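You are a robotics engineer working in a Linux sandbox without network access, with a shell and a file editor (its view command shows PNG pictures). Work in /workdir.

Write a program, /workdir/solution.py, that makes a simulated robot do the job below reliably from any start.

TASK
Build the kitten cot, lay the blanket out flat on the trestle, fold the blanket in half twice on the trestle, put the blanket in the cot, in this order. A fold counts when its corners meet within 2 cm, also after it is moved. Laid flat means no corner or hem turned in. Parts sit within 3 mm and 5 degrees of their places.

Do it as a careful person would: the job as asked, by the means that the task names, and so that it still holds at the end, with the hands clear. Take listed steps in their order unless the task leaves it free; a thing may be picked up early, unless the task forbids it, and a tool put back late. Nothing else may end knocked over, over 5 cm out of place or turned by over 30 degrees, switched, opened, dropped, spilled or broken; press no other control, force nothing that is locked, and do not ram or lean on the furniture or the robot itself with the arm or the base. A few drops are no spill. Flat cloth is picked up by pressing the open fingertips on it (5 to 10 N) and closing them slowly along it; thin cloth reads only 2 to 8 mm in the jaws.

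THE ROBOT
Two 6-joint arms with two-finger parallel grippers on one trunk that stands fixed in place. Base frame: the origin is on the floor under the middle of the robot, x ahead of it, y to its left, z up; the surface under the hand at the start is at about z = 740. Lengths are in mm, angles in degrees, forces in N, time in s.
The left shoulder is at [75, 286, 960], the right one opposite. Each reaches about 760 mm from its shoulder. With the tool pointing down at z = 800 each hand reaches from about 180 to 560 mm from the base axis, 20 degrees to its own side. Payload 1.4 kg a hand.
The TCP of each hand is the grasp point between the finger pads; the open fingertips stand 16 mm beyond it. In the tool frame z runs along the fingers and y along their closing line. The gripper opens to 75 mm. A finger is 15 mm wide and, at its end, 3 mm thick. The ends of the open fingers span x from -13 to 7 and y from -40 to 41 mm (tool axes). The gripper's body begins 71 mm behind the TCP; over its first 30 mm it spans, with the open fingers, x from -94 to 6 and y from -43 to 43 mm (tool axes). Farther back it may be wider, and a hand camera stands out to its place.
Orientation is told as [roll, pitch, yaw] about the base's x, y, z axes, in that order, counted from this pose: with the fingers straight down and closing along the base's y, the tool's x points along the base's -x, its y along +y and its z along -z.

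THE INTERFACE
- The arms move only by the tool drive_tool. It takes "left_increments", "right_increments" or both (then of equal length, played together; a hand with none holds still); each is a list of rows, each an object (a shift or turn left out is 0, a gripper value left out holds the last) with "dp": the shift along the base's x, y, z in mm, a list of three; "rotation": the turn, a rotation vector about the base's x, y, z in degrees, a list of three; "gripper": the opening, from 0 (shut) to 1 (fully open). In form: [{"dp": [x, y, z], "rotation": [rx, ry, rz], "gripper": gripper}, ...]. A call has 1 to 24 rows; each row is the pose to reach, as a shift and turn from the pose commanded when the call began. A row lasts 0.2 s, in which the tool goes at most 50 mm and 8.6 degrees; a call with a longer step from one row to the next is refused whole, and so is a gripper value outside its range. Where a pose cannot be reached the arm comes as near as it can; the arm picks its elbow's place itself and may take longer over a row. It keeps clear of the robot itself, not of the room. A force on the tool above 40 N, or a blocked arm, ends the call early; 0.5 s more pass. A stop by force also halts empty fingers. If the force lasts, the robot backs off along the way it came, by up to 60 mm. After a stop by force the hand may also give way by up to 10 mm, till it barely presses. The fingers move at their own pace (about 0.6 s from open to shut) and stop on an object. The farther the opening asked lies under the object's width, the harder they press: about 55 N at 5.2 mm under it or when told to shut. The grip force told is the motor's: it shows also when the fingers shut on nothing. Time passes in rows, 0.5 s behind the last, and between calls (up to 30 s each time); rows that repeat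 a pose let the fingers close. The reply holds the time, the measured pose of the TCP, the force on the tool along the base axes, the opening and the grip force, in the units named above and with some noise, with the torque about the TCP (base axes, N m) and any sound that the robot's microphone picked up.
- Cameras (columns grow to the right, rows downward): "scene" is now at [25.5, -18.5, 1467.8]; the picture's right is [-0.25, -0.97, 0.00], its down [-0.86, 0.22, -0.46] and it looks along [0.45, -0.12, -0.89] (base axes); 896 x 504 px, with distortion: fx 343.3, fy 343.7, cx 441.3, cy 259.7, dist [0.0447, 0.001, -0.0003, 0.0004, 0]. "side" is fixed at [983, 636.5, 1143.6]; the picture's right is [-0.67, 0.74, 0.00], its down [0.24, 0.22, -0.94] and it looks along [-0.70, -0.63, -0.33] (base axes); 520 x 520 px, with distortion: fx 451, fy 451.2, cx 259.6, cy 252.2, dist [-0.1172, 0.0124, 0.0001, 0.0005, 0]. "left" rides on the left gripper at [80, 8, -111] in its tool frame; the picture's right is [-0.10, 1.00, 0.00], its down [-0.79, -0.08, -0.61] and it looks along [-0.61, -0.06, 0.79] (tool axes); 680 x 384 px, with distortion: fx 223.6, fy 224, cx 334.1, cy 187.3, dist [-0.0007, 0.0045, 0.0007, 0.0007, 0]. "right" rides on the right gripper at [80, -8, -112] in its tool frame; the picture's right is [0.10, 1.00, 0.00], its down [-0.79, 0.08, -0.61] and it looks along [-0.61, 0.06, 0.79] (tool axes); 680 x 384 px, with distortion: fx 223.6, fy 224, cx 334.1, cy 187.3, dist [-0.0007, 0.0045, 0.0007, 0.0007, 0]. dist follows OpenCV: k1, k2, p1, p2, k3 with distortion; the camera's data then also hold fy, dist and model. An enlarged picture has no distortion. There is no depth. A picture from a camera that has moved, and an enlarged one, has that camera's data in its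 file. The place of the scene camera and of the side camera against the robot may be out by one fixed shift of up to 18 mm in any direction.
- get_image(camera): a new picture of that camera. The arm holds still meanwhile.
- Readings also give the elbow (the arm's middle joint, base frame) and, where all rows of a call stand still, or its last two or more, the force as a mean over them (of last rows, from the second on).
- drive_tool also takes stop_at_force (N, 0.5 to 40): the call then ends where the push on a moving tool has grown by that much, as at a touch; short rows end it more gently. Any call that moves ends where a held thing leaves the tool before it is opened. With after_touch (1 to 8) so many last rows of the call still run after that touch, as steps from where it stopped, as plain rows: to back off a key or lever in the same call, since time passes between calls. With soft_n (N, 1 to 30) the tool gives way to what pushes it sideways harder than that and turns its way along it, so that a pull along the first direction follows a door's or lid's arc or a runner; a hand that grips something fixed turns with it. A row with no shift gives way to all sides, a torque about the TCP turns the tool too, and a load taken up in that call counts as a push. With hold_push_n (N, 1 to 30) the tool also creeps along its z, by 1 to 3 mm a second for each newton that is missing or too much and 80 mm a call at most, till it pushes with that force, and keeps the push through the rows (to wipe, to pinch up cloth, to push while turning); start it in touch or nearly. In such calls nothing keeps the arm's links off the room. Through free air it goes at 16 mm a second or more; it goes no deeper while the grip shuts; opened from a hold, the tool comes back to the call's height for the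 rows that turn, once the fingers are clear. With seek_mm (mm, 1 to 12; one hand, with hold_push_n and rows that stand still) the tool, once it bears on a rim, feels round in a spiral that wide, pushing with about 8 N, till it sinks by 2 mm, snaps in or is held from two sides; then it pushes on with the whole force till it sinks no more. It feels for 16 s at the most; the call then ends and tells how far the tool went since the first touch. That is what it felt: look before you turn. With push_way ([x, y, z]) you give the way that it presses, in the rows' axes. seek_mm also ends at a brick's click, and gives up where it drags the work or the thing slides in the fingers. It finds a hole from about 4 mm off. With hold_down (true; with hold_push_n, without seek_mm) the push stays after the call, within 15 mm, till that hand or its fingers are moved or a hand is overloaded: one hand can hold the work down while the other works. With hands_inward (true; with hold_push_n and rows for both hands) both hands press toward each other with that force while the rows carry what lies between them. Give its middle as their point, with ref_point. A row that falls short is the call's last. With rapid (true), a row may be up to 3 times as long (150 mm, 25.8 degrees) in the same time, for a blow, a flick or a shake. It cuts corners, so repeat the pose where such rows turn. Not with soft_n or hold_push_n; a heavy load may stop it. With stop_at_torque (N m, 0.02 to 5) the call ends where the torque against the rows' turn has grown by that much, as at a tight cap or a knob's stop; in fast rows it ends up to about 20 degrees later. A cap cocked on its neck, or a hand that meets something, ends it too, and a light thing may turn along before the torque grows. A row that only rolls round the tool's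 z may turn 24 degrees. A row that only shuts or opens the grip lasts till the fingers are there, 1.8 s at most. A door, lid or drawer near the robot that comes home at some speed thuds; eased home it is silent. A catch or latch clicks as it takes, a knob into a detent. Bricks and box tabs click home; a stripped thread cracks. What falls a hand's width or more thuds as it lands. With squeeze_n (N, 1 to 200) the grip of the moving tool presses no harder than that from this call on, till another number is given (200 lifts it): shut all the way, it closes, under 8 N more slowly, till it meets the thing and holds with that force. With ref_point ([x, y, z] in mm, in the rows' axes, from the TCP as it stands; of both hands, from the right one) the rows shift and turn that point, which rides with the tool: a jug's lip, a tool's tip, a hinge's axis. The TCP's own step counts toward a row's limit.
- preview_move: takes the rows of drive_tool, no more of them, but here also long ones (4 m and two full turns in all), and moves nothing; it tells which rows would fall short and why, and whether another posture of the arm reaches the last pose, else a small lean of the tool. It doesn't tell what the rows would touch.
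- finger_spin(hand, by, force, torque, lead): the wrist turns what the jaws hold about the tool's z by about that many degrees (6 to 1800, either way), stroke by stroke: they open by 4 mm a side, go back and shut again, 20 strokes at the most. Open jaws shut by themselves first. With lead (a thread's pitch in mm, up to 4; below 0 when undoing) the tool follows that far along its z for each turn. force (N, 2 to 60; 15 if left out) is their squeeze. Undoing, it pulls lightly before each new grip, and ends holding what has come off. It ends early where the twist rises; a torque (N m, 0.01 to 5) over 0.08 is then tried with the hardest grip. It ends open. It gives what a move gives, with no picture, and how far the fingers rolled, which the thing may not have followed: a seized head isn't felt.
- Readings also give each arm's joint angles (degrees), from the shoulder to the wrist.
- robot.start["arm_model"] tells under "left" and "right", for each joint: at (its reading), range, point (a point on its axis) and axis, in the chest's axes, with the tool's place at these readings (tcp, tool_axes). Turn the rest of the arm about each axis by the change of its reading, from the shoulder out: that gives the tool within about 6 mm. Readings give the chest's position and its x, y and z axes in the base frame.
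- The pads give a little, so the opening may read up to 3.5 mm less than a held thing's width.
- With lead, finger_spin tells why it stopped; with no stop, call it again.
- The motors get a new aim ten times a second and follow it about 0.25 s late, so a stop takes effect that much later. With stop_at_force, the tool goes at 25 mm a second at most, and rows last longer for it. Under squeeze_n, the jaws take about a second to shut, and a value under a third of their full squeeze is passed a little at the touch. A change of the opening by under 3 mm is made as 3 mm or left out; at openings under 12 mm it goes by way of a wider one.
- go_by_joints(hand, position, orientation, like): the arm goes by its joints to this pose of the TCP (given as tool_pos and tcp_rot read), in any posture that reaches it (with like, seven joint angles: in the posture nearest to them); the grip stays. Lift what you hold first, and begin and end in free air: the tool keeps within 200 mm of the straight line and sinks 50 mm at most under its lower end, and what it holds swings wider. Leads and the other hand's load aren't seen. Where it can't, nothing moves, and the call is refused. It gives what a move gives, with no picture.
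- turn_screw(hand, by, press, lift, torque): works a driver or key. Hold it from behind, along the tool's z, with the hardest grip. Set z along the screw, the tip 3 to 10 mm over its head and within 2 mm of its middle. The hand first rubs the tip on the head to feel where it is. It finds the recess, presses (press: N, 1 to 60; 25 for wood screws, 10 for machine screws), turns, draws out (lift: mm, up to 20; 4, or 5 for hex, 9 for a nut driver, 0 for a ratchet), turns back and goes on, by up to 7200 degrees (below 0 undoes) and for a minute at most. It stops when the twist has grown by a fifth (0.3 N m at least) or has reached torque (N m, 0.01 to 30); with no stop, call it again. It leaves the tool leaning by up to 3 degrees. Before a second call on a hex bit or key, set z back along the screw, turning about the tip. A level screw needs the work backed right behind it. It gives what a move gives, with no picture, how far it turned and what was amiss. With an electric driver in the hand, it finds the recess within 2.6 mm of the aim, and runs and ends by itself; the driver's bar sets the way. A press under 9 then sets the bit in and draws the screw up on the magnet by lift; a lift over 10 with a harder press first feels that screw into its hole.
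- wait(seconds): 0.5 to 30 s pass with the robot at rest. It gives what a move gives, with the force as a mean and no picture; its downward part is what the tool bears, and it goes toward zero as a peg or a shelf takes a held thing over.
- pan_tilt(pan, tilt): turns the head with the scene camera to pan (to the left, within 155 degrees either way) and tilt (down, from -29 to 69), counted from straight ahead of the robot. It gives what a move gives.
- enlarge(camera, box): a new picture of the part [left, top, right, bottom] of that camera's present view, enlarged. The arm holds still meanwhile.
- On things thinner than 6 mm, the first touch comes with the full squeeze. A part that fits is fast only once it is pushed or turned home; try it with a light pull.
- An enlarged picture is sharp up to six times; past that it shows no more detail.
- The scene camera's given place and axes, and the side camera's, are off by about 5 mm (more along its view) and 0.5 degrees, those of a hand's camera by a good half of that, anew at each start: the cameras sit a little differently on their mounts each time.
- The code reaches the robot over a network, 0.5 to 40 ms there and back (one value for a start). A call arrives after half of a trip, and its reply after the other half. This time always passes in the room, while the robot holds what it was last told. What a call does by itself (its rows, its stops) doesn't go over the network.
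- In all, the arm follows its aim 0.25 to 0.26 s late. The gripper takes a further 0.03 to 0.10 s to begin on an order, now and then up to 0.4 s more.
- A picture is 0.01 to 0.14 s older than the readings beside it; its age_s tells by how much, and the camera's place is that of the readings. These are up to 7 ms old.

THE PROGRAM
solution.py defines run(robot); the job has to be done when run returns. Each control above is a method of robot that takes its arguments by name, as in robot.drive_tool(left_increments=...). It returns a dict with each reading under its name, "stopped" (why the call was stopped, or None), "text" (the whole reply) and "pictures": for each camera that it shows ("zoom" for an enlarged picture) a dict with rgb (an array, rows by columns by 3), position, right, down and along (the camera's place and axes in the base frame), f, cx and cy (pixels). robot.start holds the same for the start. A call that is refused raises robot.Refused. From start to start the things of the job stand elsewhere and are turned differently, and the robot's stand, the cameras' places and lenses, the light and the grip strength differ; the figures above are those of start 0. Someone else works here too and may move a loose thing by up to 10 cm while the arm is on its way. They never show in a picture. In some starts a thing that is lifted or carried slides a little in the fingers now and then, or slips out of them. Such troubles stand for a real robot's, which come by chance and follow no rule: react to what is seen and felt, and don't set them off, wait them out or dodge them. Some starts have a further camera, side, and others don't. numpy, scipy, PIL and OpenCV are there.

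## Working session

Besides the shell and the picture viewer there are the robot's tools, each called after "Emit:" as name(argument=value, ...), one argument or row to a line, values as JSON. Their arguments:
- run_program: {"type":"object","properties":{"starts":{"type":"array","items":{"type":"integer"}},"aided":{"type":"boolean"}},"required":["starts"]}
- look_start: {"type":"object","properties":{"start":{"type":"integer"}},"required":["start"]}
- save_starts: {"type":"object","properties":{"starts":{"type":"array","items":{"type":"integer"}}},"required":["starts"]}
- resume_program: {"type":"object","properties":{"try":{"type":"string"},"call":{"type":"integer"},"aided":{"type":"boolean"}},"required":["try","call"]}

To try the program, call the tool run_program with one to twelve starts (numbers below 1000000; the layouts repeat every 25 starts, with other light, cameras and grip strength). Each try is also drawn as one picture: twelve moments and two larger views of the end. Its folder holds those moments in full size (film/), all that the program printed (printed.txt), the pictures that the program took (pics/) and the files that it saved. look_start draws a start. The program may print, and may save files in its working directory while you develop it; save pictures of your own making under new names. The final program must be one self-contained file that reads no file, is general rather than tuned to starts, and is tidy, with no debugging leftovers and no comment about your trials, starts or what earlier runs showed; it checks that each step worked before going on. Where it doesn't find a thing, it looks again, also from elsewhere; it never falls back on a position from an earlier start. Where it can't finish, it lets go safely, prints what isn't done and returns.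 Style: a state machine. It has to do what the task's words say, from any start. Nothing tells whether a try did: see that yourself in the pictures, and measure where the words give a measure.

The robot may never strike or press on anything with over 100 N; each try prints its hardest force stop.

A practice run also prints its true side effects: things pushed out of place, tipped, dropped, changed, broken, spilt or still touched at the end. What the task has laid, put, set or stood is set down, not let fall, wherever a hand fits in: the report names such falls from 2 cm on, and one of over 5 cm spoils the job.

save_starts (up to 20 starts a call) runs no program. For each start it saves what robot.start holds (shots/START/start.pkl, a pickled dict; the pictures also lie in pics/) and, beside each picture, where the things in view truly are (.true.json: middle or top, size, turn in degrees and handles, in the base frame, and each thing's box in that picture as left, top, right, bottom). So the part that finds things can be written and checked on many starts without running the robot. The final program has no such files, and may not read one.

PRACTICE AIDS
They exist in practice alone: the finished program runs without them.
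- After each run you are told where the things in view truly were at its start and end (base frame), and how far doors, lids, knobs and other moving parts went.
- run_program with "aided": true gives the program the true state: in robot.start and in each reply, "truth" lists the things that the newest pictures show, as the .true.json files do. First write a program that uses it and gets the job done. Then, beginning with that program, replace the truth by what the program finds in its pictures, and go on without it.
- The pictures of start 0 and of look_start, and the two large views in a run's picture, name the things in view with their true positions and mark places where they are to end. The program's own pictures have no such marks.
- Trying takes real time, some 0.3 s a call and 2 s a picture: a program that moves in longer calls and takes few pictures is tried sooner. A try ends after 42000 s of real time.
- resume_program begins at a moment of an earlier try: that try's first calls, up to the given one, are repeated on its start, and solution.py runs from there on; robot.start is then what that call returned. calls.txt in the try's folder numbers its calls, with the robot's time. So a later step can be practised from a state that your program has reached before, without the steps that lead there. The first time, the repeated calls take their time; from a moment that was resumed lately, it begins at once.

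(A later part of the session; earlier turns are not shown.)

```bash
cd /workdir && ls . src dev bak runs | head -150 && wc -l src/* dev/* 2>/dev/null; cat solution.py
```

```text
.:
bak
dev
pics
runs
shots
solution.py
src
start0

bak:
src_a

dev:
__pycache__
layouts.pkl
layouts.py
lg.sh
lib.py
mos.py
sheet.py

runs:
003_start6
004_start0
004_start19
004_start3
004_start8
005_start1
005_start29
005_start4
005_start54
006_start14
006_start22
006_start39
006_start47
006_start64
007_start1
008_start0
008_start23
008_start3
009_start0
009_start10
009_start19
009_start23
009_start3
009_start31
009_start43
009_start8
010_start0
010_start13
010_start14
010_start17
010_start18
010_start22
010_start3
010_start8
011_start13
011_start18
012_start1
012_start10
012_start13
012_start16
012_start18
012_start22

src:
a_base.py
b_shapes.py
c_room.py
d_rig.py
e_survey.py
f_reach.py
g_cloth.py
    200 src/a_base.py
    205 src/b_shapes.py
     74 src/c_room.py
    213 src/d_rig.py
    353 src/e_survey.py
     88 src/f_reach.py
    174 src/g_cloth.py
      0 dev/__pycache__
    113 dev/layouts.pkl
     36 dev/layouts.py
      3 dev/lg.sh
     94 dev/lib.py
     12 dev/mos.py
     12 dev/sheet.py
   1577 total
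import sys; sys.path.insert(0,'/workdir/dev')
from lib import *
@guard
def run(robot):
    g=Rig(robot); sc=Scene(g); sc.survey(); c=Cloth(g,sc); c.choose_spot()
    c.P['taut']=(0,-20)[start_no()%2]
    c.open_out('right'); c.lay_out()
    def near(o):
        return {h:(t.point,t.inward) for h in HANDS for t in [max(o.tips(),key=lambda t:t.point@toward(c.way(135*SIDE[h])))]}
    c.grab(near); c.lay_out(); c.look()
```

```bash
cd /workdir && cat src/a_base.py src/b_shapes.py src/c_room.py
```

```text
"""Builds the kitten cot, spreads the blanket, folds it twice and lays it in the cot."""
import itertools

import cv2
import numpy as np
from scipy import ndimage, optimize
from scipy.spatial.transform import Rotation

HANDS = ("left", "right")
SIDE = {"left": 1.0, "right": -1.0}
OTHER = {"left": "right", "right": "left"}
EX, EY, EZ = np.eye(3)
TABLE_Z = 740.0


# ---------------------------------------------------------------- geometry

def unit(v):
    v = np.asarray(v, float)
    return v / np.maximum(np.linalg.norm(v, axis=-1, keepdims=True), 1e-12)


def norm(v):
    return np.linalg.norm(v, axis=-1)


def turn(axis, degrees=1.0):
    return Rotation.from_rotvec(np.radians(degrees) * np.asarray(axis, float)).as_matrix()


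def turn_vector(rotation):
    return np.degrees(Rotation.from_matrix(rotation).as_rotvec())


def frame(rotation=np.eye(3), origin=(0, 0, 0)):
    pose = np.zeros(np.broadcast_shapes(np.shape(rotation)[:-2], np.shape(origin)[:-1]) + (4, 4))
    pose[..., :3, :3], pose[..., :3, 3], pose[..., 3, 3] = rotation, origin, 1.0
    return pose


def shift(x, y=None, z=None):
    return frame(origin=x if y is None else (x, y, z))


def inverse(pose):
    return frame(pose[:3, :3].T, -pose[:3, :3].T @ pose[:3, 3])


def apply(pose, points):
    """Carries points by one pose, or by each pose of a stack."""
    origin = pose[:3, 3] if pose.ndim == 2 else pose[..., None, :3, 3]
    return np.asarray(points, float) @ np.swapaxes(pose[..., :3, :3], -1, -2) + origin


def blend(a, b, share):
    rotation = turn(turn_vector(b[:3, :3] @ a[:3, :3].T), share) @ a[:3, :3]
    return frame(rotation, a[:3, 3] + share * (b[:3, 3] - a[:3, 3]))


def apart(a, b):
    """Distance (mm) and angle (degrees) between two poses."""
    return norm(a[:3, 3] - b[:3, 3]), norm(turn_vector(a[:3, :3] @ b[:3, :3].T))


def heading(v):
    return np.degrees(np.arctan2(v[1], v[0]))


def toward(degrees):
    return np.array([np.cos(np.radians(degrees)), np.sin(np.radians(degrees)), 0.0])


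def wrap(degrees):
    return (degrees + 180.0) % 360.0 - 180.0


def at_height(point, z):
    return np.array([point[0], point[1], z], float)


# ---------------------------------------------------------------- arm kinematics

DOWN = np.diag([-1.0, 1.0, -1.0])
ARM_BASE = {hand: np.array([60.0, 300.0 * SIDE[hand], 960.0]) for hand in HANDS}
SHOULDER, UPPER_ARM, FOREARM, WRIST = 20.0, 264.0, np.hypot(245.0, 60.0), 74.0
FOREARM_KINK = np.degrees(np.arctan2(60.0, 245.0))
WRIST_TO_TCP, TIP = np.array([44.0, 0.0, 166.3]), np.array([0.0, 0.0, 15.5])
JOINT_RANGE = {
    "left": np.array([[-173, 148], [-88, 118], [2, 175], [-88, 88], [-88, 88], [-118, 118.0]]),
    "right": np.array([[-148, 173], [-88, 118], [2, 175], [-88, 88], [-88, 88], [-118, 118.0]]),
}
MOTOR_RANGE = {hand: limits + [(1, -1), (1, -1), (18, -1), (1, -1), (1, -1), (1, -1)]
               for hand, limits in JOINT_RANGE.items()}
MOST_BIAS = np.array([3.0, 4.0, 4.0, 9.0, 9.0, 12.0])


def about(axis, angles):
    """Rotations about one of the three axes, for an array of angles in radians."""
    i, j = (axis + 1) % 3, (axis + 2) % 3
    matrices = np.zeros(np.shape(angles) + (3, 3))
    matrices[..., axis, axis] = 1.0
    matrices[..., i, i] = matrices[..., j, j] = np.cos(angles)
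    matrices[..., j, i], matrices[..., i, j] = np.sin(angles), -np.sin(angles)
    return matrices


def arm_points(hand, joints):
    """Shoulder, elbow and the two wrist joints, and the tool's pose, for one posture or many."""
    swing, shoulder, elbow, wrist, bend, roll = np.moveaxis(np.radians(joints), -1, 0)
    plane = about(2, swing)
    points = [ARM_BASE[hand] + SHOULDER * plane[..., 0]]
    for length, angle in ((UPPER_ARM, shoulder), (FOREARM, shoulder + elbow - np.radians(FOREARM_KINK)),
                          (WRIST, shoulder + elbow + wrist)):
        points.append(points[-1] + length * (plane @ about(1, angle))[..., 2])
    rotation = plane @ about(1, shoulder + elbow + wrist - np.pi) @ about(0, bend) @ about(2, roll) @ DOWN
    return np.stack(points, -2), frame(rotation, points[-1] + rotation @ WRIST_TO_TCP)


def tool_pose(hand, joints):
    return arm_points(hand, joints)[1]


def tip(poses):
    return poses[..., :3, 3] + poses[..., :3, :3] @ TIP


def solve_arm(hand, poses):
    """Joint angles for one tool pose or many, and the slack (degrees) to the nearest limit."""
    rotation = poses[..., :3, :3]
    x, y, z = np.moveaxis(poses[..., :3, 3] - rotation @ WRIST_TO_TCP - ARM_BASE[hand], -1, 0)
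    swing = np.arctan2(y, x)
    c, s = np.cos(swing)[..., None], np.sin(swing)[..., None]
    m = rotation @ DOWN
    ahead, across = c * m[..., 0, :] + s * m[..., 1, :], c * m[..., 1, :] - s * m[..., 0, :]
    pitch = np.arctan2(ahead[..., 2], m[..., 2, 2])
    bend = -np.arcsin(np.clip(across[..., 2], -1, 1))
    roll = np.arctan2(across[..., 0], across[..., 1])
    out, up = np.hypot(x, y) - SHOULDER + WRIST * np.sin(pitch), z + WRIST * np.cos(pitch)
    span = np.hypot(out, up)
    knee = np.arccos(np.clip((span ** 2 - UPPER_ARM ** 2 - FOREARM ** 2) / (2 * UPPER_ARM * FOREARM), -1, 1))
    shoulder = np.arctan2(out, up) - np.arctan2(FOREARM * np.sin(knee), UPPER_ARM + FOREARM * np.cos(knee))
    elbow = knee + np.radians(FOREARM_KINK)
    joints = np.degrees(np.stack([swing, shoulder, elbow, pitch + np.pi - shoulder - elbow, bend, roll], -1))
    limits = JOINT_RANGE[hand]
    slack = np.minimum(joints - limits[:, 0], limits[:, 1] - joints).min(-1)
    return joints, np.minimum(slack, (UPPER_ARM + FOREARM - span) / 2.0)


# ---------------------------------------------------------------- pictures

class Picture:
    """A picture with its camera: maps between pixels and the base frame."""

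    def __init__(self, data, gains=(1.0, 1.0, 1.0), correction=np.eye(4)):
        self.rgb = np.asarray(data["rgb"], np.float32) * np.float32(gains)
        axes = Rotation.from_matrix(np.array([data["right"], data["down"], data["along"]]).T)
        self.pose = correction @ frame(axes.as_matrix(), data["position"])
        self.focal = np.array([data["f"], data.get("fy", data["f"])], float)
        self.middle = np.array([data["cx"], data["cy"]], float)
        self.lens = np.array(data.get("dist", np.zeros(5)), float)
        self.size = np.array(self.rgb.shape[1::-1])

    @property
    def eye(self):
        return self.pose[:3, 3]

    def _distort(self, p):
        k1, k2, p1, p2, k3 = self.lens
        x, y = p[..., 0], p[..., 1]
        r2 = x * x + y * y
        gain = 1 + r2 * (k1 + r2 * (k2 + r2 * k3))
        return np.stack([x * gain + 2 * p1 * x * y + p2 * (r2 + 2 * x * x),
                         y * gain + 2 * p2 * x * y + p1 * (r2 + 2 * y * y)], -1)

    def pixels(self, points):
        local = (np.asarray(points, float) - self.eye) @ self.pose[:3, :3]
        flat = local[..., :2] / np.maximum(local[..., 2], 0.2 * norm(local[..., :2]) + 1e-6)[..., None]
        return (self._distort(flat) if self.lens.any() else flat) * self.focal + self.middle

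    def rays(self, pixels):
        seen = flat = (np.asarray(pixels, float) - self.middle) / self.focal
        for _ in range(8 if self.lens.any() else 0):
            flat = flat + 0.9 * (seen - self._distort(flat))
        return unit(np.concatenate([flat, np.ones(flat.shape[:-1] + (1,))], -1) @ self.pose[:3, :3].T)

    def on_level(self, pixels, z):
        rays = self.rays(pixels)
        return self.eye + rays * ((z - self.eye[2]) / np.minimum(rays[..., 2], -1e-3))[..., None]

    def shows(self, pixels, margin=0):
        return np.all((pixels >= margin) & (pixels <= self.size - 1 - margin), -1)


def sample(image, pixels):
    """Values of an image at fractional pixels of any shape; zero outside."""
    flat = np.asarray(pixels, np.float32).reshape(-1, 2)
    count = len(flat)
    flat = np.concatenate([flat, np.zeros((1024 - count % 1024, 2), np.float32)]).reshape(-1, 1024, 2)
    values = cv2.remap(image, flat, None, cv2.INTER_LINEAR)
    return values.reshape((-1,) + image.shape[2:])[:count].reshape(np.shape(pixels)[:-1] + image.shape[2:])


# ---------------------------------------------------------------- rigid shapes and their outlines

def block(xs, ys, zs):
    return np.array(list(itertools.product(xs, ys, zs)), float)


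def plate(outline, thickness=9.0):
    return np.array([(x, y, z) for x, z in outline for y in (-thickness / 2, thickness / 2)], float)


def mirrored(outline):
    return list(outline) + [(-x, z) for x, z in outline]


COT_FLOOR, POST_TOP, SLOT_Y, BOARD_HALF = 28.0, 85.0, 172.0, 134.0
COT = [block((-136, 136), (-188, 188), (20, COT_FLOOR))] + [
    part * (sx, sy, 1) for sx in (-1, 1) for sy in (-1, 1) for part in (
        block((136, 147), (0, 157), (12, 59)), block((135.5, 149), (156.5, 188), (0, POST_TOP)),
        block((125.5, 136), (156.5, 166), (COT_FLOOR, POST_TOP)),
        block((125.5, 136), (178, 188), (COT_FLOOR, POST_TOP)))]
COT_BOXES = [block((-136, 136), (-188, 188), (0, COT_FLOOR))] + [
    part * (sx, 1, 1) for sx in (-1, 1) for part in (
        block((136, 147), (-157, 157), (0, 59)), block((125.5, 149), (156.5, 188), (0, POST_TOP)),
        block((125.5, 149), (-188, -156.5), (0, POST_TOP)))]
BOARDS = {
    "headboard": [plate(mirrored([(133, 0), (134, 5), (134, 61), (84.5, 111), (41, 114), (0, 115.5)]))]
    + [plate([(84.5 * s, 111), (75 * s, 149), (41 * s, 114), (60 * s, 100)]) for s in (-1, 1)],
    "footboard": [plate(mirrored([(133, 0), (134, 5), (134, 61), (67, 67.5), (0, 70)]))],
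}

RACK = block((-80, 80), (-47, 47), (0, 26))
RACK_SLOT = {"headboard": shift(0, 25, 6), "footboard": shift(0, -25, 6)}
LEAFLET = [np.array([(x, y, z) for x in (-210, 210) for y, z in ((0, 0), (3, 0), (133, 265), (136, 265))], float)]


def gripper_shape(hand, gap):
    """The finger ends and the hand camera, and the parts of the hand that may hide them."""
    inner, side = gap / 2 + 0.3, SIDE[hand]
    levels = ((15.4, -5.6, 2.1), (-12.6, -29.4, 7.5), (-28.6, -43.1, 14.5))
    parts = [np.array([(x, s * y, z) for z, back, thickness in pair for x in (back, 5.9)
                       for y in (inner, inner + thickness)])
             for s in (-1, 1) for pair in zip(levels, levels[1:])]
    along, right = unit([-0.61, -0.061 * side, 0.79]), unit([-0.1 * side, 0.995, 0])
    parts.append(block(*[(-10.1, 10.1)] * 3) @ [right, np.cross(along, right), along] + (86.5, 8.2 * side, -121.6))
    rest = [block((-96, 6), (s * inner, s * (inner + 18)), (-55, -27)) for s in (-1, 1)]
    rest += [block((-98, 8), (-inner - 24, inner + 24), (-78, -50)), block((-92, -10), (-33, 33), (-230, -70)),
             block((-20, 72), (5 * side - 7, 5 * side + 7), (-128, -112))]
    return parts, rest


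def tints(rgb, blur=0.8):
    """Log ratios of red and of blue to green, which shade hardly changes."""
    logs = np.log(cv2.GaussianBlur(rgb.astype(np.float32), (0, 0), blur) + 6.0)
    return logs[..., 0] - logs[..., 1], logs[..., 2] - logs[..., 1]


def wooden(picture):
    red, blue = tints(picture.rgb)
    return np.clip(np.minimum(red, -0.1 - blue + np.maximum(0.3 - red, 0)) / 0.5, -0.5, 0.5)


def colourless(picture):
    red, blue = tints(picture.rgb)
    return -np.clip(np.hypot(red - 0.01, 0.5 * (blue + 0.05)) / 0.24, 0.0, 1.0)


def dark_grey(picture):
    plain, light = colourless(picture), cv2.GaussianBlur(picture.rgb[..., 1], (0, 0), 0.8)
    level = np.percentile(light[plain >= np.percentile(plain, 85)], 50)
    return np.minimum(plain, -np.clip((light / level - 1.4) / 0.8, 0.0, 1.0))


def hull_of(picture, points):
    pixels = np.clip(picture.pixels(points), -1e4, 1e4)
    order = cv2.convexHull(pixels.astype(np.float32), returnPoints=False).ravel()
    return order, pixels[order]


def within(hull, pixels, margin=0.0):
    edges = np.roll(hull, -1, 0) - hull
    normals = unit(np.stack([edges[:, 1], -edges[:, 0]], 1))
    return (pixels @ normals.T - (hull * normals).sum(1)).max(1) <= margin


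def outline(picture, parts, pose, covers=(), spacing=4.0):
    """Points on the visible silhouette of convex parts: in the shape, in the picture, and normals."""
    hulls = [hull_of(picture, apply(pose, part)) for part in parts]
    points, normals = [np.zeros((0, 3))], [np.zeros((0, 2))]
    for part, (order, hull) in zip(parts, hulls):
        for a, b, edge in zip(part[order], part[np.roll(order, -1)], np.roll(hull, -1, 0) - hull):
            count = min(int(norm(edge) / spacing), 300)
            points.append(a + np.outer((np.arange(count) + 0.5) / max(count, 1), b - a))
            normals.append(np.tile(unit([edge[1], -edge[0]]), (count, 1)))
    points, normals = np.concatenate(points), np.concatenate(normals)
    pixels = picture.pixels(apply(pose, points))
    keep = picture.shows(pixels, 3)
    for _, hull in hulls:
        keep &= ~within(hull, pixels + 2.0 * normals)
    for cover in covers:
        keep &= ~within(hull_of(picture, cover)[1], pixels, 3.0)
    return points[keep], pixels[keep], normals[keep]


def contrast(image, pixels, normals, width=1.5):
    return sample(image, pixels - width * normals) - sample(image, pixels + width * normals)


def best_offset(image, pixels, normals, reach):
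    """The shift of an outline in the picture that gives it the most contrast."""
    step = max(1.0, reach / 14.0)
    grid = np.mgrid[-reach:reach + 1:step, -reach:reach + 1:step].reshape(2, -1).T
    some = slice(None, None, max(1, len(pixels) // 200))
    scores = contrast(cv2.GaussianBlur(image, (0, 0), 0.6 * step), pixels[some] + grid[:, None],
                      normals[some], 1.0 + step).mean(1)
    return grid[np.argmax(scores * (1 - 0.1 * (norm(grid) / reach) ** 2))]


def nearest_edges(image, pixels, normals, reach):
    """Distance along each normal to the best edge, and its strength."""
    steps = np.arange(-np.ceil(reach) - 1, np.ceil(reach) + 2)
    response = contrast(image, pixels[:, None] + steps[:, None] * normals[:, None], normals[:, None])
    best = 1 + np.argmax((response * (1 - 0.4 * (steps / steps[-1]) ** 2))[:, 1:-1], 1)
    before, peak, after = (response[np.arange(len(best)), best + i] for i in (-1, 0, 1))
    fraction = np.clip(0.5 * (after - before) / np.maximum(2 * peak - before - after, 1e-3), -1, 1)
    return steps[best] + fraction, peak


def fit_shape(pictures, parts, pose, feature, reach, loose=(5.0, 10.0), covers=()):
    """Refines a shape's pose on its silhouette.

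    reach (mm) is how far the guess may be off in the picture, loose its spread in degrees and mm.
    Gives the pose and the share of the outline that lies on an edge.
    """
    images = [feature(picture) for picture in pictures]
    centre = apply(pose, np.concatenate(parts).mean(0))
    spread = np.concatenate([np.broadcast_to(s, 3) for s in loose])

    def moved(change):
        return shift(centre + change[3:]) @ frame(turn(change[:3])) @ shift(-centre) @ pose

    change, support = np.zeros(6), 0.0
    for stage, share in enumerate((0.5, 0.35, 0.2, 0.1, 0.05, 0.0)):
        matches = []
        for picture, image in zip(pictures, images):
            points, pixels, normals = outline(picture, parts, moved(change), covers)
            if len(points) < 10:
                continue
            span = reach * picture.focal[0] / norm(centre - picture.eye)
            if stage == 0:
                pixels = pixels + best_offset(image, pixels, normals, span)
            offsets, strength = nearest_edges(image, pixels, normals, 2.0 + share * span)
            weights = np.clip((strength - 0.1) / 0.3, 0, 1) * picture.shows(pixels, 3)
            matches.append((picture, points, pixels + offsets[:, None] * normals, normals, weights))
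        if not matches:
            return pose, 0.0

        def misses(trial):
            placed = moved(trial)
            return np.concatenate([((picture.pixels(apply(placed, points)) - goals) * normals).sum(1)
                                   for picture, points, goals, normals, _ in matches])

        weights = np.concatenate([match[-1] for match in matches])
        for softness in (8.0, 4.0, 2.0, 1.0, 1.0) if stage else (100.0, 16.0, 8.0, 4.0, 2.0):
            miss = misses(change)
            slopes = np.stack([(misses(change + 0.01 * step) - miss) / 0.01 for step in np.eye(6)], 1)
            weighted = slopes.T * (0.2 * weights / (1 + (miss / softness) ** 2))
            change -= np.linalg.solve(weighted @ slopes + np.diag(spread ** -2.0),
                                      weighted @ miss + change / spread ** 2)
        support = np.mean((weights > 0.3) & (np.abs(misses(change)) < 1.5))
    return moved(change), support


def fill(picture, solids, scale=1.0):
    """The pixels that convex solids take up."""
    mask = np.zeros((picture.size[::-1] * scale).astype(int), np.uint8)
    for solid in solids:
        cv2.fillConvexPoly(mask, (hull_of(picture, solid)[1] * scale * 8).astype(np.int32), 1, shift=3)
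    return mask.view(bool)


def search_shape(picture, parts, evidence, places, yaws):
    """The standing pose in which a shape covers the most evidence, and the mean evidence there."""
    rng = np.random.default_rng(0)
    sizes = np.array([np.prod(np.sort(np.ptp(part, axis=0))[1:]) for part in parts])
    inner = np.array([rng.dirichlet(np.full(len(parts[i]), 0.15)) @ parts[i]
                      for i in rng.choice(len(parts), 50, p=sizes / sizes.sum())])
    soft = cv2.GaussianBlur(evidence, (0, 0), 1.5)
    scores = np.array([sample(soft, picture.pixels(places[:, None] + inner @ turn(EZ, yaw).T)).mean(1)
                       for yaw in yaws])

    def placed(guess):
        return frame(turn(EZ, guess[2] / 2), at_height(guess, TABLE_Z))

    def covered(guess):
        return evidence[fill(picture, [apply(placed(guess), part) for part in parts])]

    rows, columns = np.unravel_index(np.argsort(-scores, axis=None)[:300], scores.shape)
    guesses = sorted((np.r_[places[j, :2], 2 * yaws[i]] for i, j in zip(rows, columns)),
                     key=lambda guess: -covered(guess).sum())
    best = min((optimize.minimize(lambda guess: -covered(guess).sum(), guess, method="Nelder-Mead", options={
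        "initial_simplex": guess + np.r_[np.zeros((1, 3)), 15 * np.eye(3)], "xatol": 0.5, "fatol": 5, "maxfev": 150})
        for guess in guesses[:12:3]), key=lambda result: result.fun).x
    return placed(best), covered(best).sum() / max(len(covered(best)), 1)


# ---------------------------------------------------------------- clearances

class Boxes:
    """A set of obstacles, each given as a pose and the points that it spans there."""

    def __init__(self, items):
        self.items = list(items)

    def __add__(self, other):
        return Boxes(self.items + other.items)

    def distance(self, points):
        nearest = np.full(np.shape(points)[:-1], 1e3)
        for pose, corners in self.items:
            low, high = corners.min(0), corners.max(0)
            beyond = np.abs(apply(inverse(pose), points) - (low + high) / 2) - (high - low) / 2
            nearest = np.minimum(nearest, norm(np.maximum(beyond, 0)) + np.minimum(beyond.max(-1), 0))
        return nearest

    def solids(self):
        return [apply(pose, corners) for pose, corners in self.items]


BEAM = block((-100, 160), (-402, 402), (840, 900))
BODY = Boxes([(np.eye(4), BEAM), (np.eye(4), block((-90, 0), (-45, 45), (0, 1600))),
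              (np.eye(4), block((-90, 80), (-80, 100), (1430, 1600)))])
TABLE_TOP = Boxes([(np.eye(4), block((-2000, 2000), (-2000, 2000), (0, TABLE_Z)))])
FINGER_BALLS = np.array([(0, 2, 11, 5), (-5, 3, -2, 8), (-5, 6, -24, 11), (-28, 5, -20, 9),
                         (-8, 11, -48, 14), (-45, 11, -46, 14), (-82, 11, -52, 14)], float)
HAND_BALLS = np.array([(-15, 25, -78, 22), (-15, -25, -78, 22), (-73, 25, -80, 25), (-73, -25, -80, 25),
                       (-44, 0, -115, 34), (-50, 0, -166, 44), (86, 0, -120, 22), (40, 0, -120, 12)], float)
LINK_BALLS = np.array([(0, 0.25, 38), (0, 0.5, 42), (0, 0.75, 45), (1, 0, 55), (1, 0.25, 42), (1, 0.5, 36), (1, 0.75, 34), (2, 0, 45)])


def arm_balls(hand, joints, gap=75.0, load=(), fingers=True):
    """Centres and radii of balls that cover the arm, its hand and a load (balls in the tool's frame)."""
    points, pose = arm_points(hand, joints)
    local = [HAND_BALLS, np.reshape(load, (-1, 4))]
    if fingers:
        local += [(FINGER_BALLS + (0, gap / 2, 0, 0)) * (1, s, 1, 1) for s in (-1, 1)]
    local = np.concatenate(local)
    link, share = LINK_BALLS[:, 0].astype(int), LINK_BALLS[:, 1:2]
    centres = points[..., link, :] * (1 - share) + points[..., link + 1, :] * share
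    return np.concatenate([centres, apply(pose, local[:, :3])], -2), np.r_[LINK_BALLS[:, 2], local[:, 3]]


def clearance(balls, boxes):
    return (boxes.distance(balls[0]) - balls[1]).min(-1)


def between(first, second):
    """The least distance between two sets of balls."""
    distances = norm(first[0][..., :, None, :] - second[0][..., None, :, :])
    return (distances - first[1][:, None] - second[1]).min((-1, -2))


def sight(eye, points, balls):
    """For each point, by how much the line of sight to it passes the balls."""
    rays, centres = unit(points - eye), balls[0] - eye
    along = np.minimum(rays @ np.swapaxes(centres, -1, -2), norm(points - eye)[..., None])
    return (norm(centres[..., None, :, :] - along[..., None] * rays[..., None, :]) - balls[1]).min(-1)


def shade(picture, balls, grow=0.0):
    """The pixels that balls hide."""
    mask = np.zeros(picture.size[::-1], np.uint8)
    for centre, radius in zip(*balls):
        ray = unit(centre - picture.eye)
        across = unit(np.cross(ray, picture.pose[:3, 0] + 0.01))
        rim = Rotation.from_rotvec(np.outer(np.arange(12) * np.pi / 6, ray)).apply(across * (radius + grow))
        cv2.fillConvexPoly(mask, hull_of(picture, centre + rim)[1].astype(np.int32), 1)
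    return mask.view(bool)
```

```bash
cd /workdir && cat src/d_rig.py src/f_reach.py
```

```text
# ---------------------------------------------------------------- the robot

class Trouble(Exception):
    """A step did not work out."""


class Calibration:
    """How an arm's readings differ from where it is: a shift, and a zero and a gain for each joint."""

    SPREAD = np.r_[12, 12, 6, 0.5, 0.5, 0.5, 3, 3, 3, np.full(6, 0.008)]
    MIDDLE = np.array([0, 30, 90, 40, 0, 0])

    def __init__(self, hand, values=np.zeros(15)):
        self.hand, self.values = hand, values

    def _error(self, joints):
        return self.values[3:9] + self.values[9:] * (joints - self.MIDDLE)

    def joints(self, told):
        joints = solve_arm(self.hand, shift(self.values[:3]) @ told)[0]
        return joints + self._error(joints)

    def told(self, joints):
        return shift(-self.values[:3]) @ tool_pose(self.hand, joints - self._error(joints))


class Rig:
    """Moves the arms to absolute poses and takes pictures, both corrected by what it has measured."""

    ROW_MM, ROW_DEGREES, ROWS = 46.0, 7.8, 24
    STIFFNESS = np.array([80.0, 80.0, 80.0, 10.0, 10.0, 10.0]) * 1000

    def __init__(self, robot):
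        self.robot = robot
        self.reading = robot.start
        self.calibration = {hand: Calibration(hand) for hand in HANDS}
        self.bias = unbiased(HANDS)
        self.command = {hand: self.told(hand) for hand in HANDS}
        self.sent, self.goal, self.queue = dict(self.command), dict(self.command), []
        self.opening = {hand: self.gap(hand) for hand in HANDS}
        self.load = {hand: () for hand in HANDS}
        self.gains, self.correction = np.ones(3), np.eye(4)
        self.view = Picture(robot.start["pictures"]["scene"])

    def told(self, hand):
        rotation = Rotation.from_euler("xyz", self.reading[hand + "_tcp_rot"], True).as_matrix()
        return frame(rotation @ DOWN, self.reading[hand + "_tool_pos"])

    def solve(self, hand, poses):
        joints, slack = solve_arm(hand, poses)
        return joints, np.minimum(slack, solve_arm(hand, self.calibration[hand].told(joints))[1])

    def joints(self, hand):
        return self.calibration[hand].joints(self.told(hand))

    def pose(self, hand):
        return tool_pose(hand, self.joints(hand))

    def gap(self, hand):
        return self.reading[hand + "_finger_gap"]

    def posture(self, hand):
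        return solve_arm(hand, self.goal[hand])[0]

    def balls(self, hand):
        return arm_balls(hand, self.posture(hand), self.opening[hand], self.load[hand])

    def lean(self, hand, force):
        """The bias with which the soft joints push with a force at the fingertips."""
        tips = tip(tool_pose(hand, self.posture(hand) + np.r_[np.zeros((1, 6)), 0.1 * np.eye(6)]))
        return self.bias[hand] + np.degrees((tips[1:] - tips[0]) / np.radians(0.1) @ force / self.STIFFNESS)

    def play(self, paths, grips=None, pace=1.0, bias=None, rows=1, more=False, **options):
        """Plays joint paths of equal length together, easing in and out.

        grips gives a hand's opening, or its openings spread over the move; bias the joint angles
        by which the command is to lie past the path's end. With more, the move goes out with the next one.
        """
        bias = {hand: (bias or {}).get(hand, self.bias[hand]) for hand in paths}
        motor, effort = {}, 1e-6
        for hand, path in paths.items():
            aims = solve_arm(hand, self.calibration[hand].told(path))[0]
            first = solve_arm(hand, self.command[hand])[0] - aims[0]
            motor[hand] = np.clip(aims + np.linspace(first, bias[hand], len(path)), *MOTOR_RANGE[hand].T)
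            poses = tool_pose(hand, motor[hand])
            turns = Rotation.from_matrix(poses[1:, :3, :3] @ poses[:-1, :3, :3].swapaxes(1, 2)).magnitude()
            effort = np.maximum.reduce([effort + 0 * turns, np.degrees(turns) / self.ROW_DEGREES,
                                        norm(np.diff(poses[:, :3, 3], axis=0)) / self.ROW_MM / pace,
                                        np.abs(np.diff(motor[hand], axis=0)).max(1) / 12.0])
        spent = np.r_[0, np.cumsum(effort)]
        rows = max(rows, int(np.ceil(spent[-1] + min(2.0, 1.5 * np.sqrt(spent[-1])))))
        speeds = np.minimum(np.minimum(np.arange(1, rows + 1), np.arange(rows, 0, -1)), 3)
        while spent[-1] * speeds.max() / speeds.sum() > 1:
            speeds = np.insert(speeds, len(speeds) // 2, speeds.max())
        marks = spent[-1] * np.cumsum(speeds) / speeds.sum()
        rows = [{} for _ in marks]
        for hand, path in paths.items():
            track = tool_pose(hand, np.stack([np.interp(marks, spent, q) for q in motor[hand].T], 1))
            grip = np.ravel((grips or {}).get(hand, self.opening[hand]))
            openings = np.interp(np.linspace(0, 1, len(marks) + 1)[1:], np.linspace(0, 1, len(grip)), grip)
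            for row, pose, opening in zip(rows, track, openings):
                row[hand] = pose, opening
            self.command[hand], self.opening[hand] = rows[-1][hand]
            self.goal[hand], self.bias[hand] = tool_pose(hand, path[-1]), bias[hand]
        self.queue += rows
        while self.queue and not more:
            self._send(options)

    def _send(self, options):
        rows, self.queue = self.queue[:self.ROWS], self.queue[self.ROWS:]
        hands = [hand for hand in HANDS if any(hand in row for row in rows)]
        increments = {}
        for hand in hands:
            start, step = self.sent[hand], {"dp": [0, 0, 0]}
            for row in rows:
                if hand in row:
                    pose, opening = row[hand]
                    step = {"dp": (pose[:3, 3] - start[:3, 3]).round(3).tolist(),
                            "rotation": turn_vector(pose[:3, :3] @ start[:3, :3].T).round(3).tolist(),
                            "gripper": float(np.clip(opening / 75.0, 0, 1))}
                    self.sent[hand] = pose
                increments.setdefault(hand + "_increments", []).append(step)
        self.reading = self.robot.drive_tool(**increments, **options)
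        if self.reading["stopped"]:
            self.queue = []
            for hand in hands:
                self.sent[hand], self.goal[hand], self.bias[hand] = self.told(hand), self.pose(hand), np.zeros(6)
            self.command = dict(self.sent)
            raise Trouble("a move was stopped: %s" % self.reading["stopped"])

    def move(self, goals, grips=None, **options):
        """Moves hands in straight lines, each to a pose or through equally many poses."""
        self.play({hand: solve_arm(hand, dense([self.goal[hand], *np.reshape(goal, (-1, 4, 4))]))[0]
                   for hand, goal in goals.items()}, grips, **options)

    def stay(self, hands, grips=None, **options):
        self.move({hand: self.goal[hand] for hand in hands}, grips, **options)

    def sag(self, hands):
        """The bias that takes out what leaves the hands off their goals."""
        return {hand: np.clip(self.bias[hand] + self.posture(hand) - self.joints(hand), -MOST_BIAS, MOST_BIAS)
                for hand in hands}

    def settle(self, hands, tolerance=2.0, rounds=3):
        probes = np.array([(0, 0, 16), (60, 0, 0), (0, 60, 0)])
        for _ in range(rounds):
            off = [hand for hand in hands
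                   if norm(apply(self.goal[hand], probes) - apply(self.pose(hand), probes)).max() > tolerance]
            if off:
                self.stay(off, bias=self.sag(off))

    def route(self, hand, end, boxes, margin=20.0):
        """A clear joint path to a posture, straight or by way of two others; None if there is none."""
        start, other, rng = self.posture(hand), self.balls(OTHER[hand]), np.random.default_rng(0)

        def room(path):
            balls = arm_balls(hand, path, self.opening[hand] if len(self.load[hand]) else 75, self.load[hand])
            return np.minimum(clearance(balls, boxes), between(balls, other))

        shares = np.linspace(0, 1, 49)
        ends = np.minimum(room(np.array([start, end])) - 2, margin)
        needed = np.interp(shares, [0, 0.2, 0.8, 1], [ends[0], margin, margin, ends[1]])
        if between(arm_balls(hand, end), other) < -15:
            return None
        for attempt in range(300):
            lift = np.array([0, -1, -0.3, 0, 0, 0]) * min(attempt, 4) * 6
            stray = (rng.normal(size=6) + 0.5 * rng.normal(size=(2, 6))) * min(max(attempt - 4, 0) ** 0.7 * 2, 40)
            stops = np.clip(np.linspace(start, end, 4)[1:3] + lift + stray, *(MOTOR_RANGE[hand] + (6, -6)).T)
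            stops = np.r_[[start], stops if attempt else np.linspace(start, end, 4)[1:3], [end]]
            path = np.stack([np.interp(shares, np.linspace(0, 1, 4), q) for q in stops.T], 1)
            wrists = arm_points(hand, path)[0][:, 3] - ARM_BASE[hand]
            ahead = wrists[:, 0] * np.cos(np.radians(path[:, 0])) + wrists[:, 1] * np.sin(np.radians(path[:, 0]))
            if ahead.min() > min(80, ahead[0] - 1, ahead[-1] - 1) and (room(path) >= needed).all():
                return path
        return None

    def travel(self, goals, boxes, grips=None, **options):
        """Takes hands through free air to poses, together where their ways are clear of each other."""
        paths = {hand: self.route(hand, solve_arm(hand, pose)[0], boxes) for hand, pose in goals.items()}
        paths = {hand: path for hand, path in paths.items() if path is not None}
        if not paths:
            raise Trouble("no clear way for the arm")
        if len(paths) == 2:
            gaps = between(*(arm_balls(hand, paths[hand], 75, self.load[hand]) for hand in HANDS))
            if gaps.min() < min(15, gaps[0] - 2, gaps[-1] - 2):
                paths.popitem()
        self.play(paths, grips, bias=unbiased(hand for hand in paths if not len(self.load[hand])), **options)
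        if len(paths) < len(goals):
            self.travel({hand: pose for hand, pose in goals.items() if hand not in paths}, boxes, grips, **options)

    def look(self):
        self.view = Picture(self.robot.get_image(camera="scene")["pictures"]["scene"], self.gains, self.correction)
        return self.view

    def close_up(self, points, margin=4):
        pixels = self.view.pixels(points)
        low = np.clip(pixels.min(0) - margin, 0, self.view.size - 20)
        high = np.clip(pixels.max(0) + margin, low + 20, self.view.size)
        reply = self.robot.enlarge(camera="scene", box=[int(v) for v in np.r_[low, high]])
        return Picture(reply["pictures"]["zoom"], self.gains, self.correction)


def unbiased(hands):
    return {hand: np.zeros(6) for hand in hands}


def dense(poses, steps=8):
    """Tool poses between the given ones, with the fingertips going in straight lines."""
    ends = np.asarray(poses) @ shift(TIP)
    between_them = [blend(a, b, (i + 1) / steps) for a, b in zip(ends, ends[1:]) for i in range(steps)]
    return np.array([ends[0]] + between_them) @ shift(-TIP)


# ---------------------------------------------------------------- choosing the hand's attitude along a path

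def attitudes(twists, sways, nods):
    """Turns of the tool about the vertical, about its closing line and across that line."""
    angles = block(twists, sways, nods)
    return angles, Rotation.from_euler("ZXY", angles[:, [0, 2, 1]], True).as_matrix() @ DOWN


LEVEL = attitudes(np.arange(-50, 51, 10), np.arange(-55, 56, 5), (-4, 0, 4))
FREE = attitudes(np.arange(-90, 91, 15), *[(-110, -95, -80, -65, -50, -36, -24, -12, 0, 12, 24, 36, 50, 65, 80, 95, 110)] * 2)


class Station:
    """A point on a fingertip path.

    closing is the heading of the jaws' closing line and nod how far the fingers should point that way;
    care weighs leaving that attitude: by twisting, by swaying about the closing line and by nodding.
    """

    def __init__(self, point, closing, nod=0.0, care=(0.3, 0.3, 0.3), choices=FREE, opening=0.0, margin=12.0,
                 back=0.0):
        self.point, self.closing, self.nod, self.care = np.asarray(point, float), closing, nod, care
        self.choices, self.opening, self.margin, self.back = choices, opening, margin, back


WHY = []
def plan_path(rig, hand, stations, boxes, flip, start=None, others=None):
    """The best tool poses for a row of stations and their cost, or (None, inf).

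    flip turns the hand by half a turn; others are the other arm's postures at these stations.
    """
    layers = []
    totals, before = np.zeros(1), None if start is None else start[None]
    for index, station in enumerate(stations):
        angles, turns = station.choices
        turns = turn(EZ, station.closing - 90) @ turns
        poses = frame(turns @ turn(EZ, 180 * flip), station.point - turns @ (TIP + station.back * EY))
        joints, slack = rig.solve(hand, poses)
        costs = (((angles - (0, 0, station.nod)) * station.care / 20) ** 2).sum(1) + (np.maximum(14 - slack, 0) / 8) ** 2
        order = np.argsort(costs)
        order = order[slack[order] > 4][:600]
        balls = arm_balls(hand, joints[order], station.opening)
        room = np.minimum(clearance(balls, boxes), clearance(arm_balls(hand, joints[order], fingers=False), TABLE_TOP))
        if others is not None:
            room = np.minimum(room, between(balls, arm_balls(OTHER[hand], others[index], station.opening)))
        room = np.minimum(room, 3 * (apply(poses[order], [(-96, 0, -45)])[:, 0, 2] - TABLE_Z - 10))
        costs[order] += (np.maximum(station.margin + 20 - room, 0) / 14) ** 2
        order = order[room > station.margin][:250]
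        if not len(order):
            WHY.append((hand, flip, index, len(room), round(room.max(initial=-99))))
            return None, np.inf
        steps = np.zeros((1, len(order)))
        if before is not None:
            steps = (((joints[order] - before[:, None]) / 50) ** 2).sum(-1)
        layers.append((poses[order], np.argmin(totals[:, None] + steps, 0)))
        totals, before = (totals[:, None] + steps).min(0) + costs[order], joints[order]
    path, best = [], np.argmin(totals)
    for poses, back in reversed(layers):
        path.insert(0, poses[best])
        best = back[best]
    return np.array(path), totals.min()


def plan_paths(rig, stations, boxes, flips=None):
    """Paths for one hand or for two that keep clear of each other: ({hand: poses}, {hand: flip}, cost).

    With flips given, the hands already hold something and go on from where they are.
    """
    def options(hand, others=None):
        return [plan_path(rig, hand, stations[hand], boxes, flip, rig.posture(hand) if flips else None, others) + (flip,)
                for flip in ([flips[hand]] if flips else (0, 1))]

    def summary(plans):
        return ({hand: plan[0] for hand, plan in plans.items()}, {hand: plan[2] for hand, plan in plans.items()},
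                sum(plan[1] for plan in plans.values()))

    alone = {}
    for hand in stations:
        alone[hand] = min(options(hand), key=lambda plan: plan[1])
        if alone[hand][0] is None:
            return summary(alone)
    postures = {hand: solve_arm(hand, plan[0])[0] for hand, plan in alone.items()}
    if len(alone) == 1 or between(*(arm_balls(hand, postures[hand], 60) for hand in HANDS)).min() > 25:
        return summary(alone)
    return min((summary({**alone, hand: min(options(hand, postures[OTHER[hand]]), key=lambda plan: plan[1])})
                for hand in HANDS), key=lambda plan: plan[2])
```

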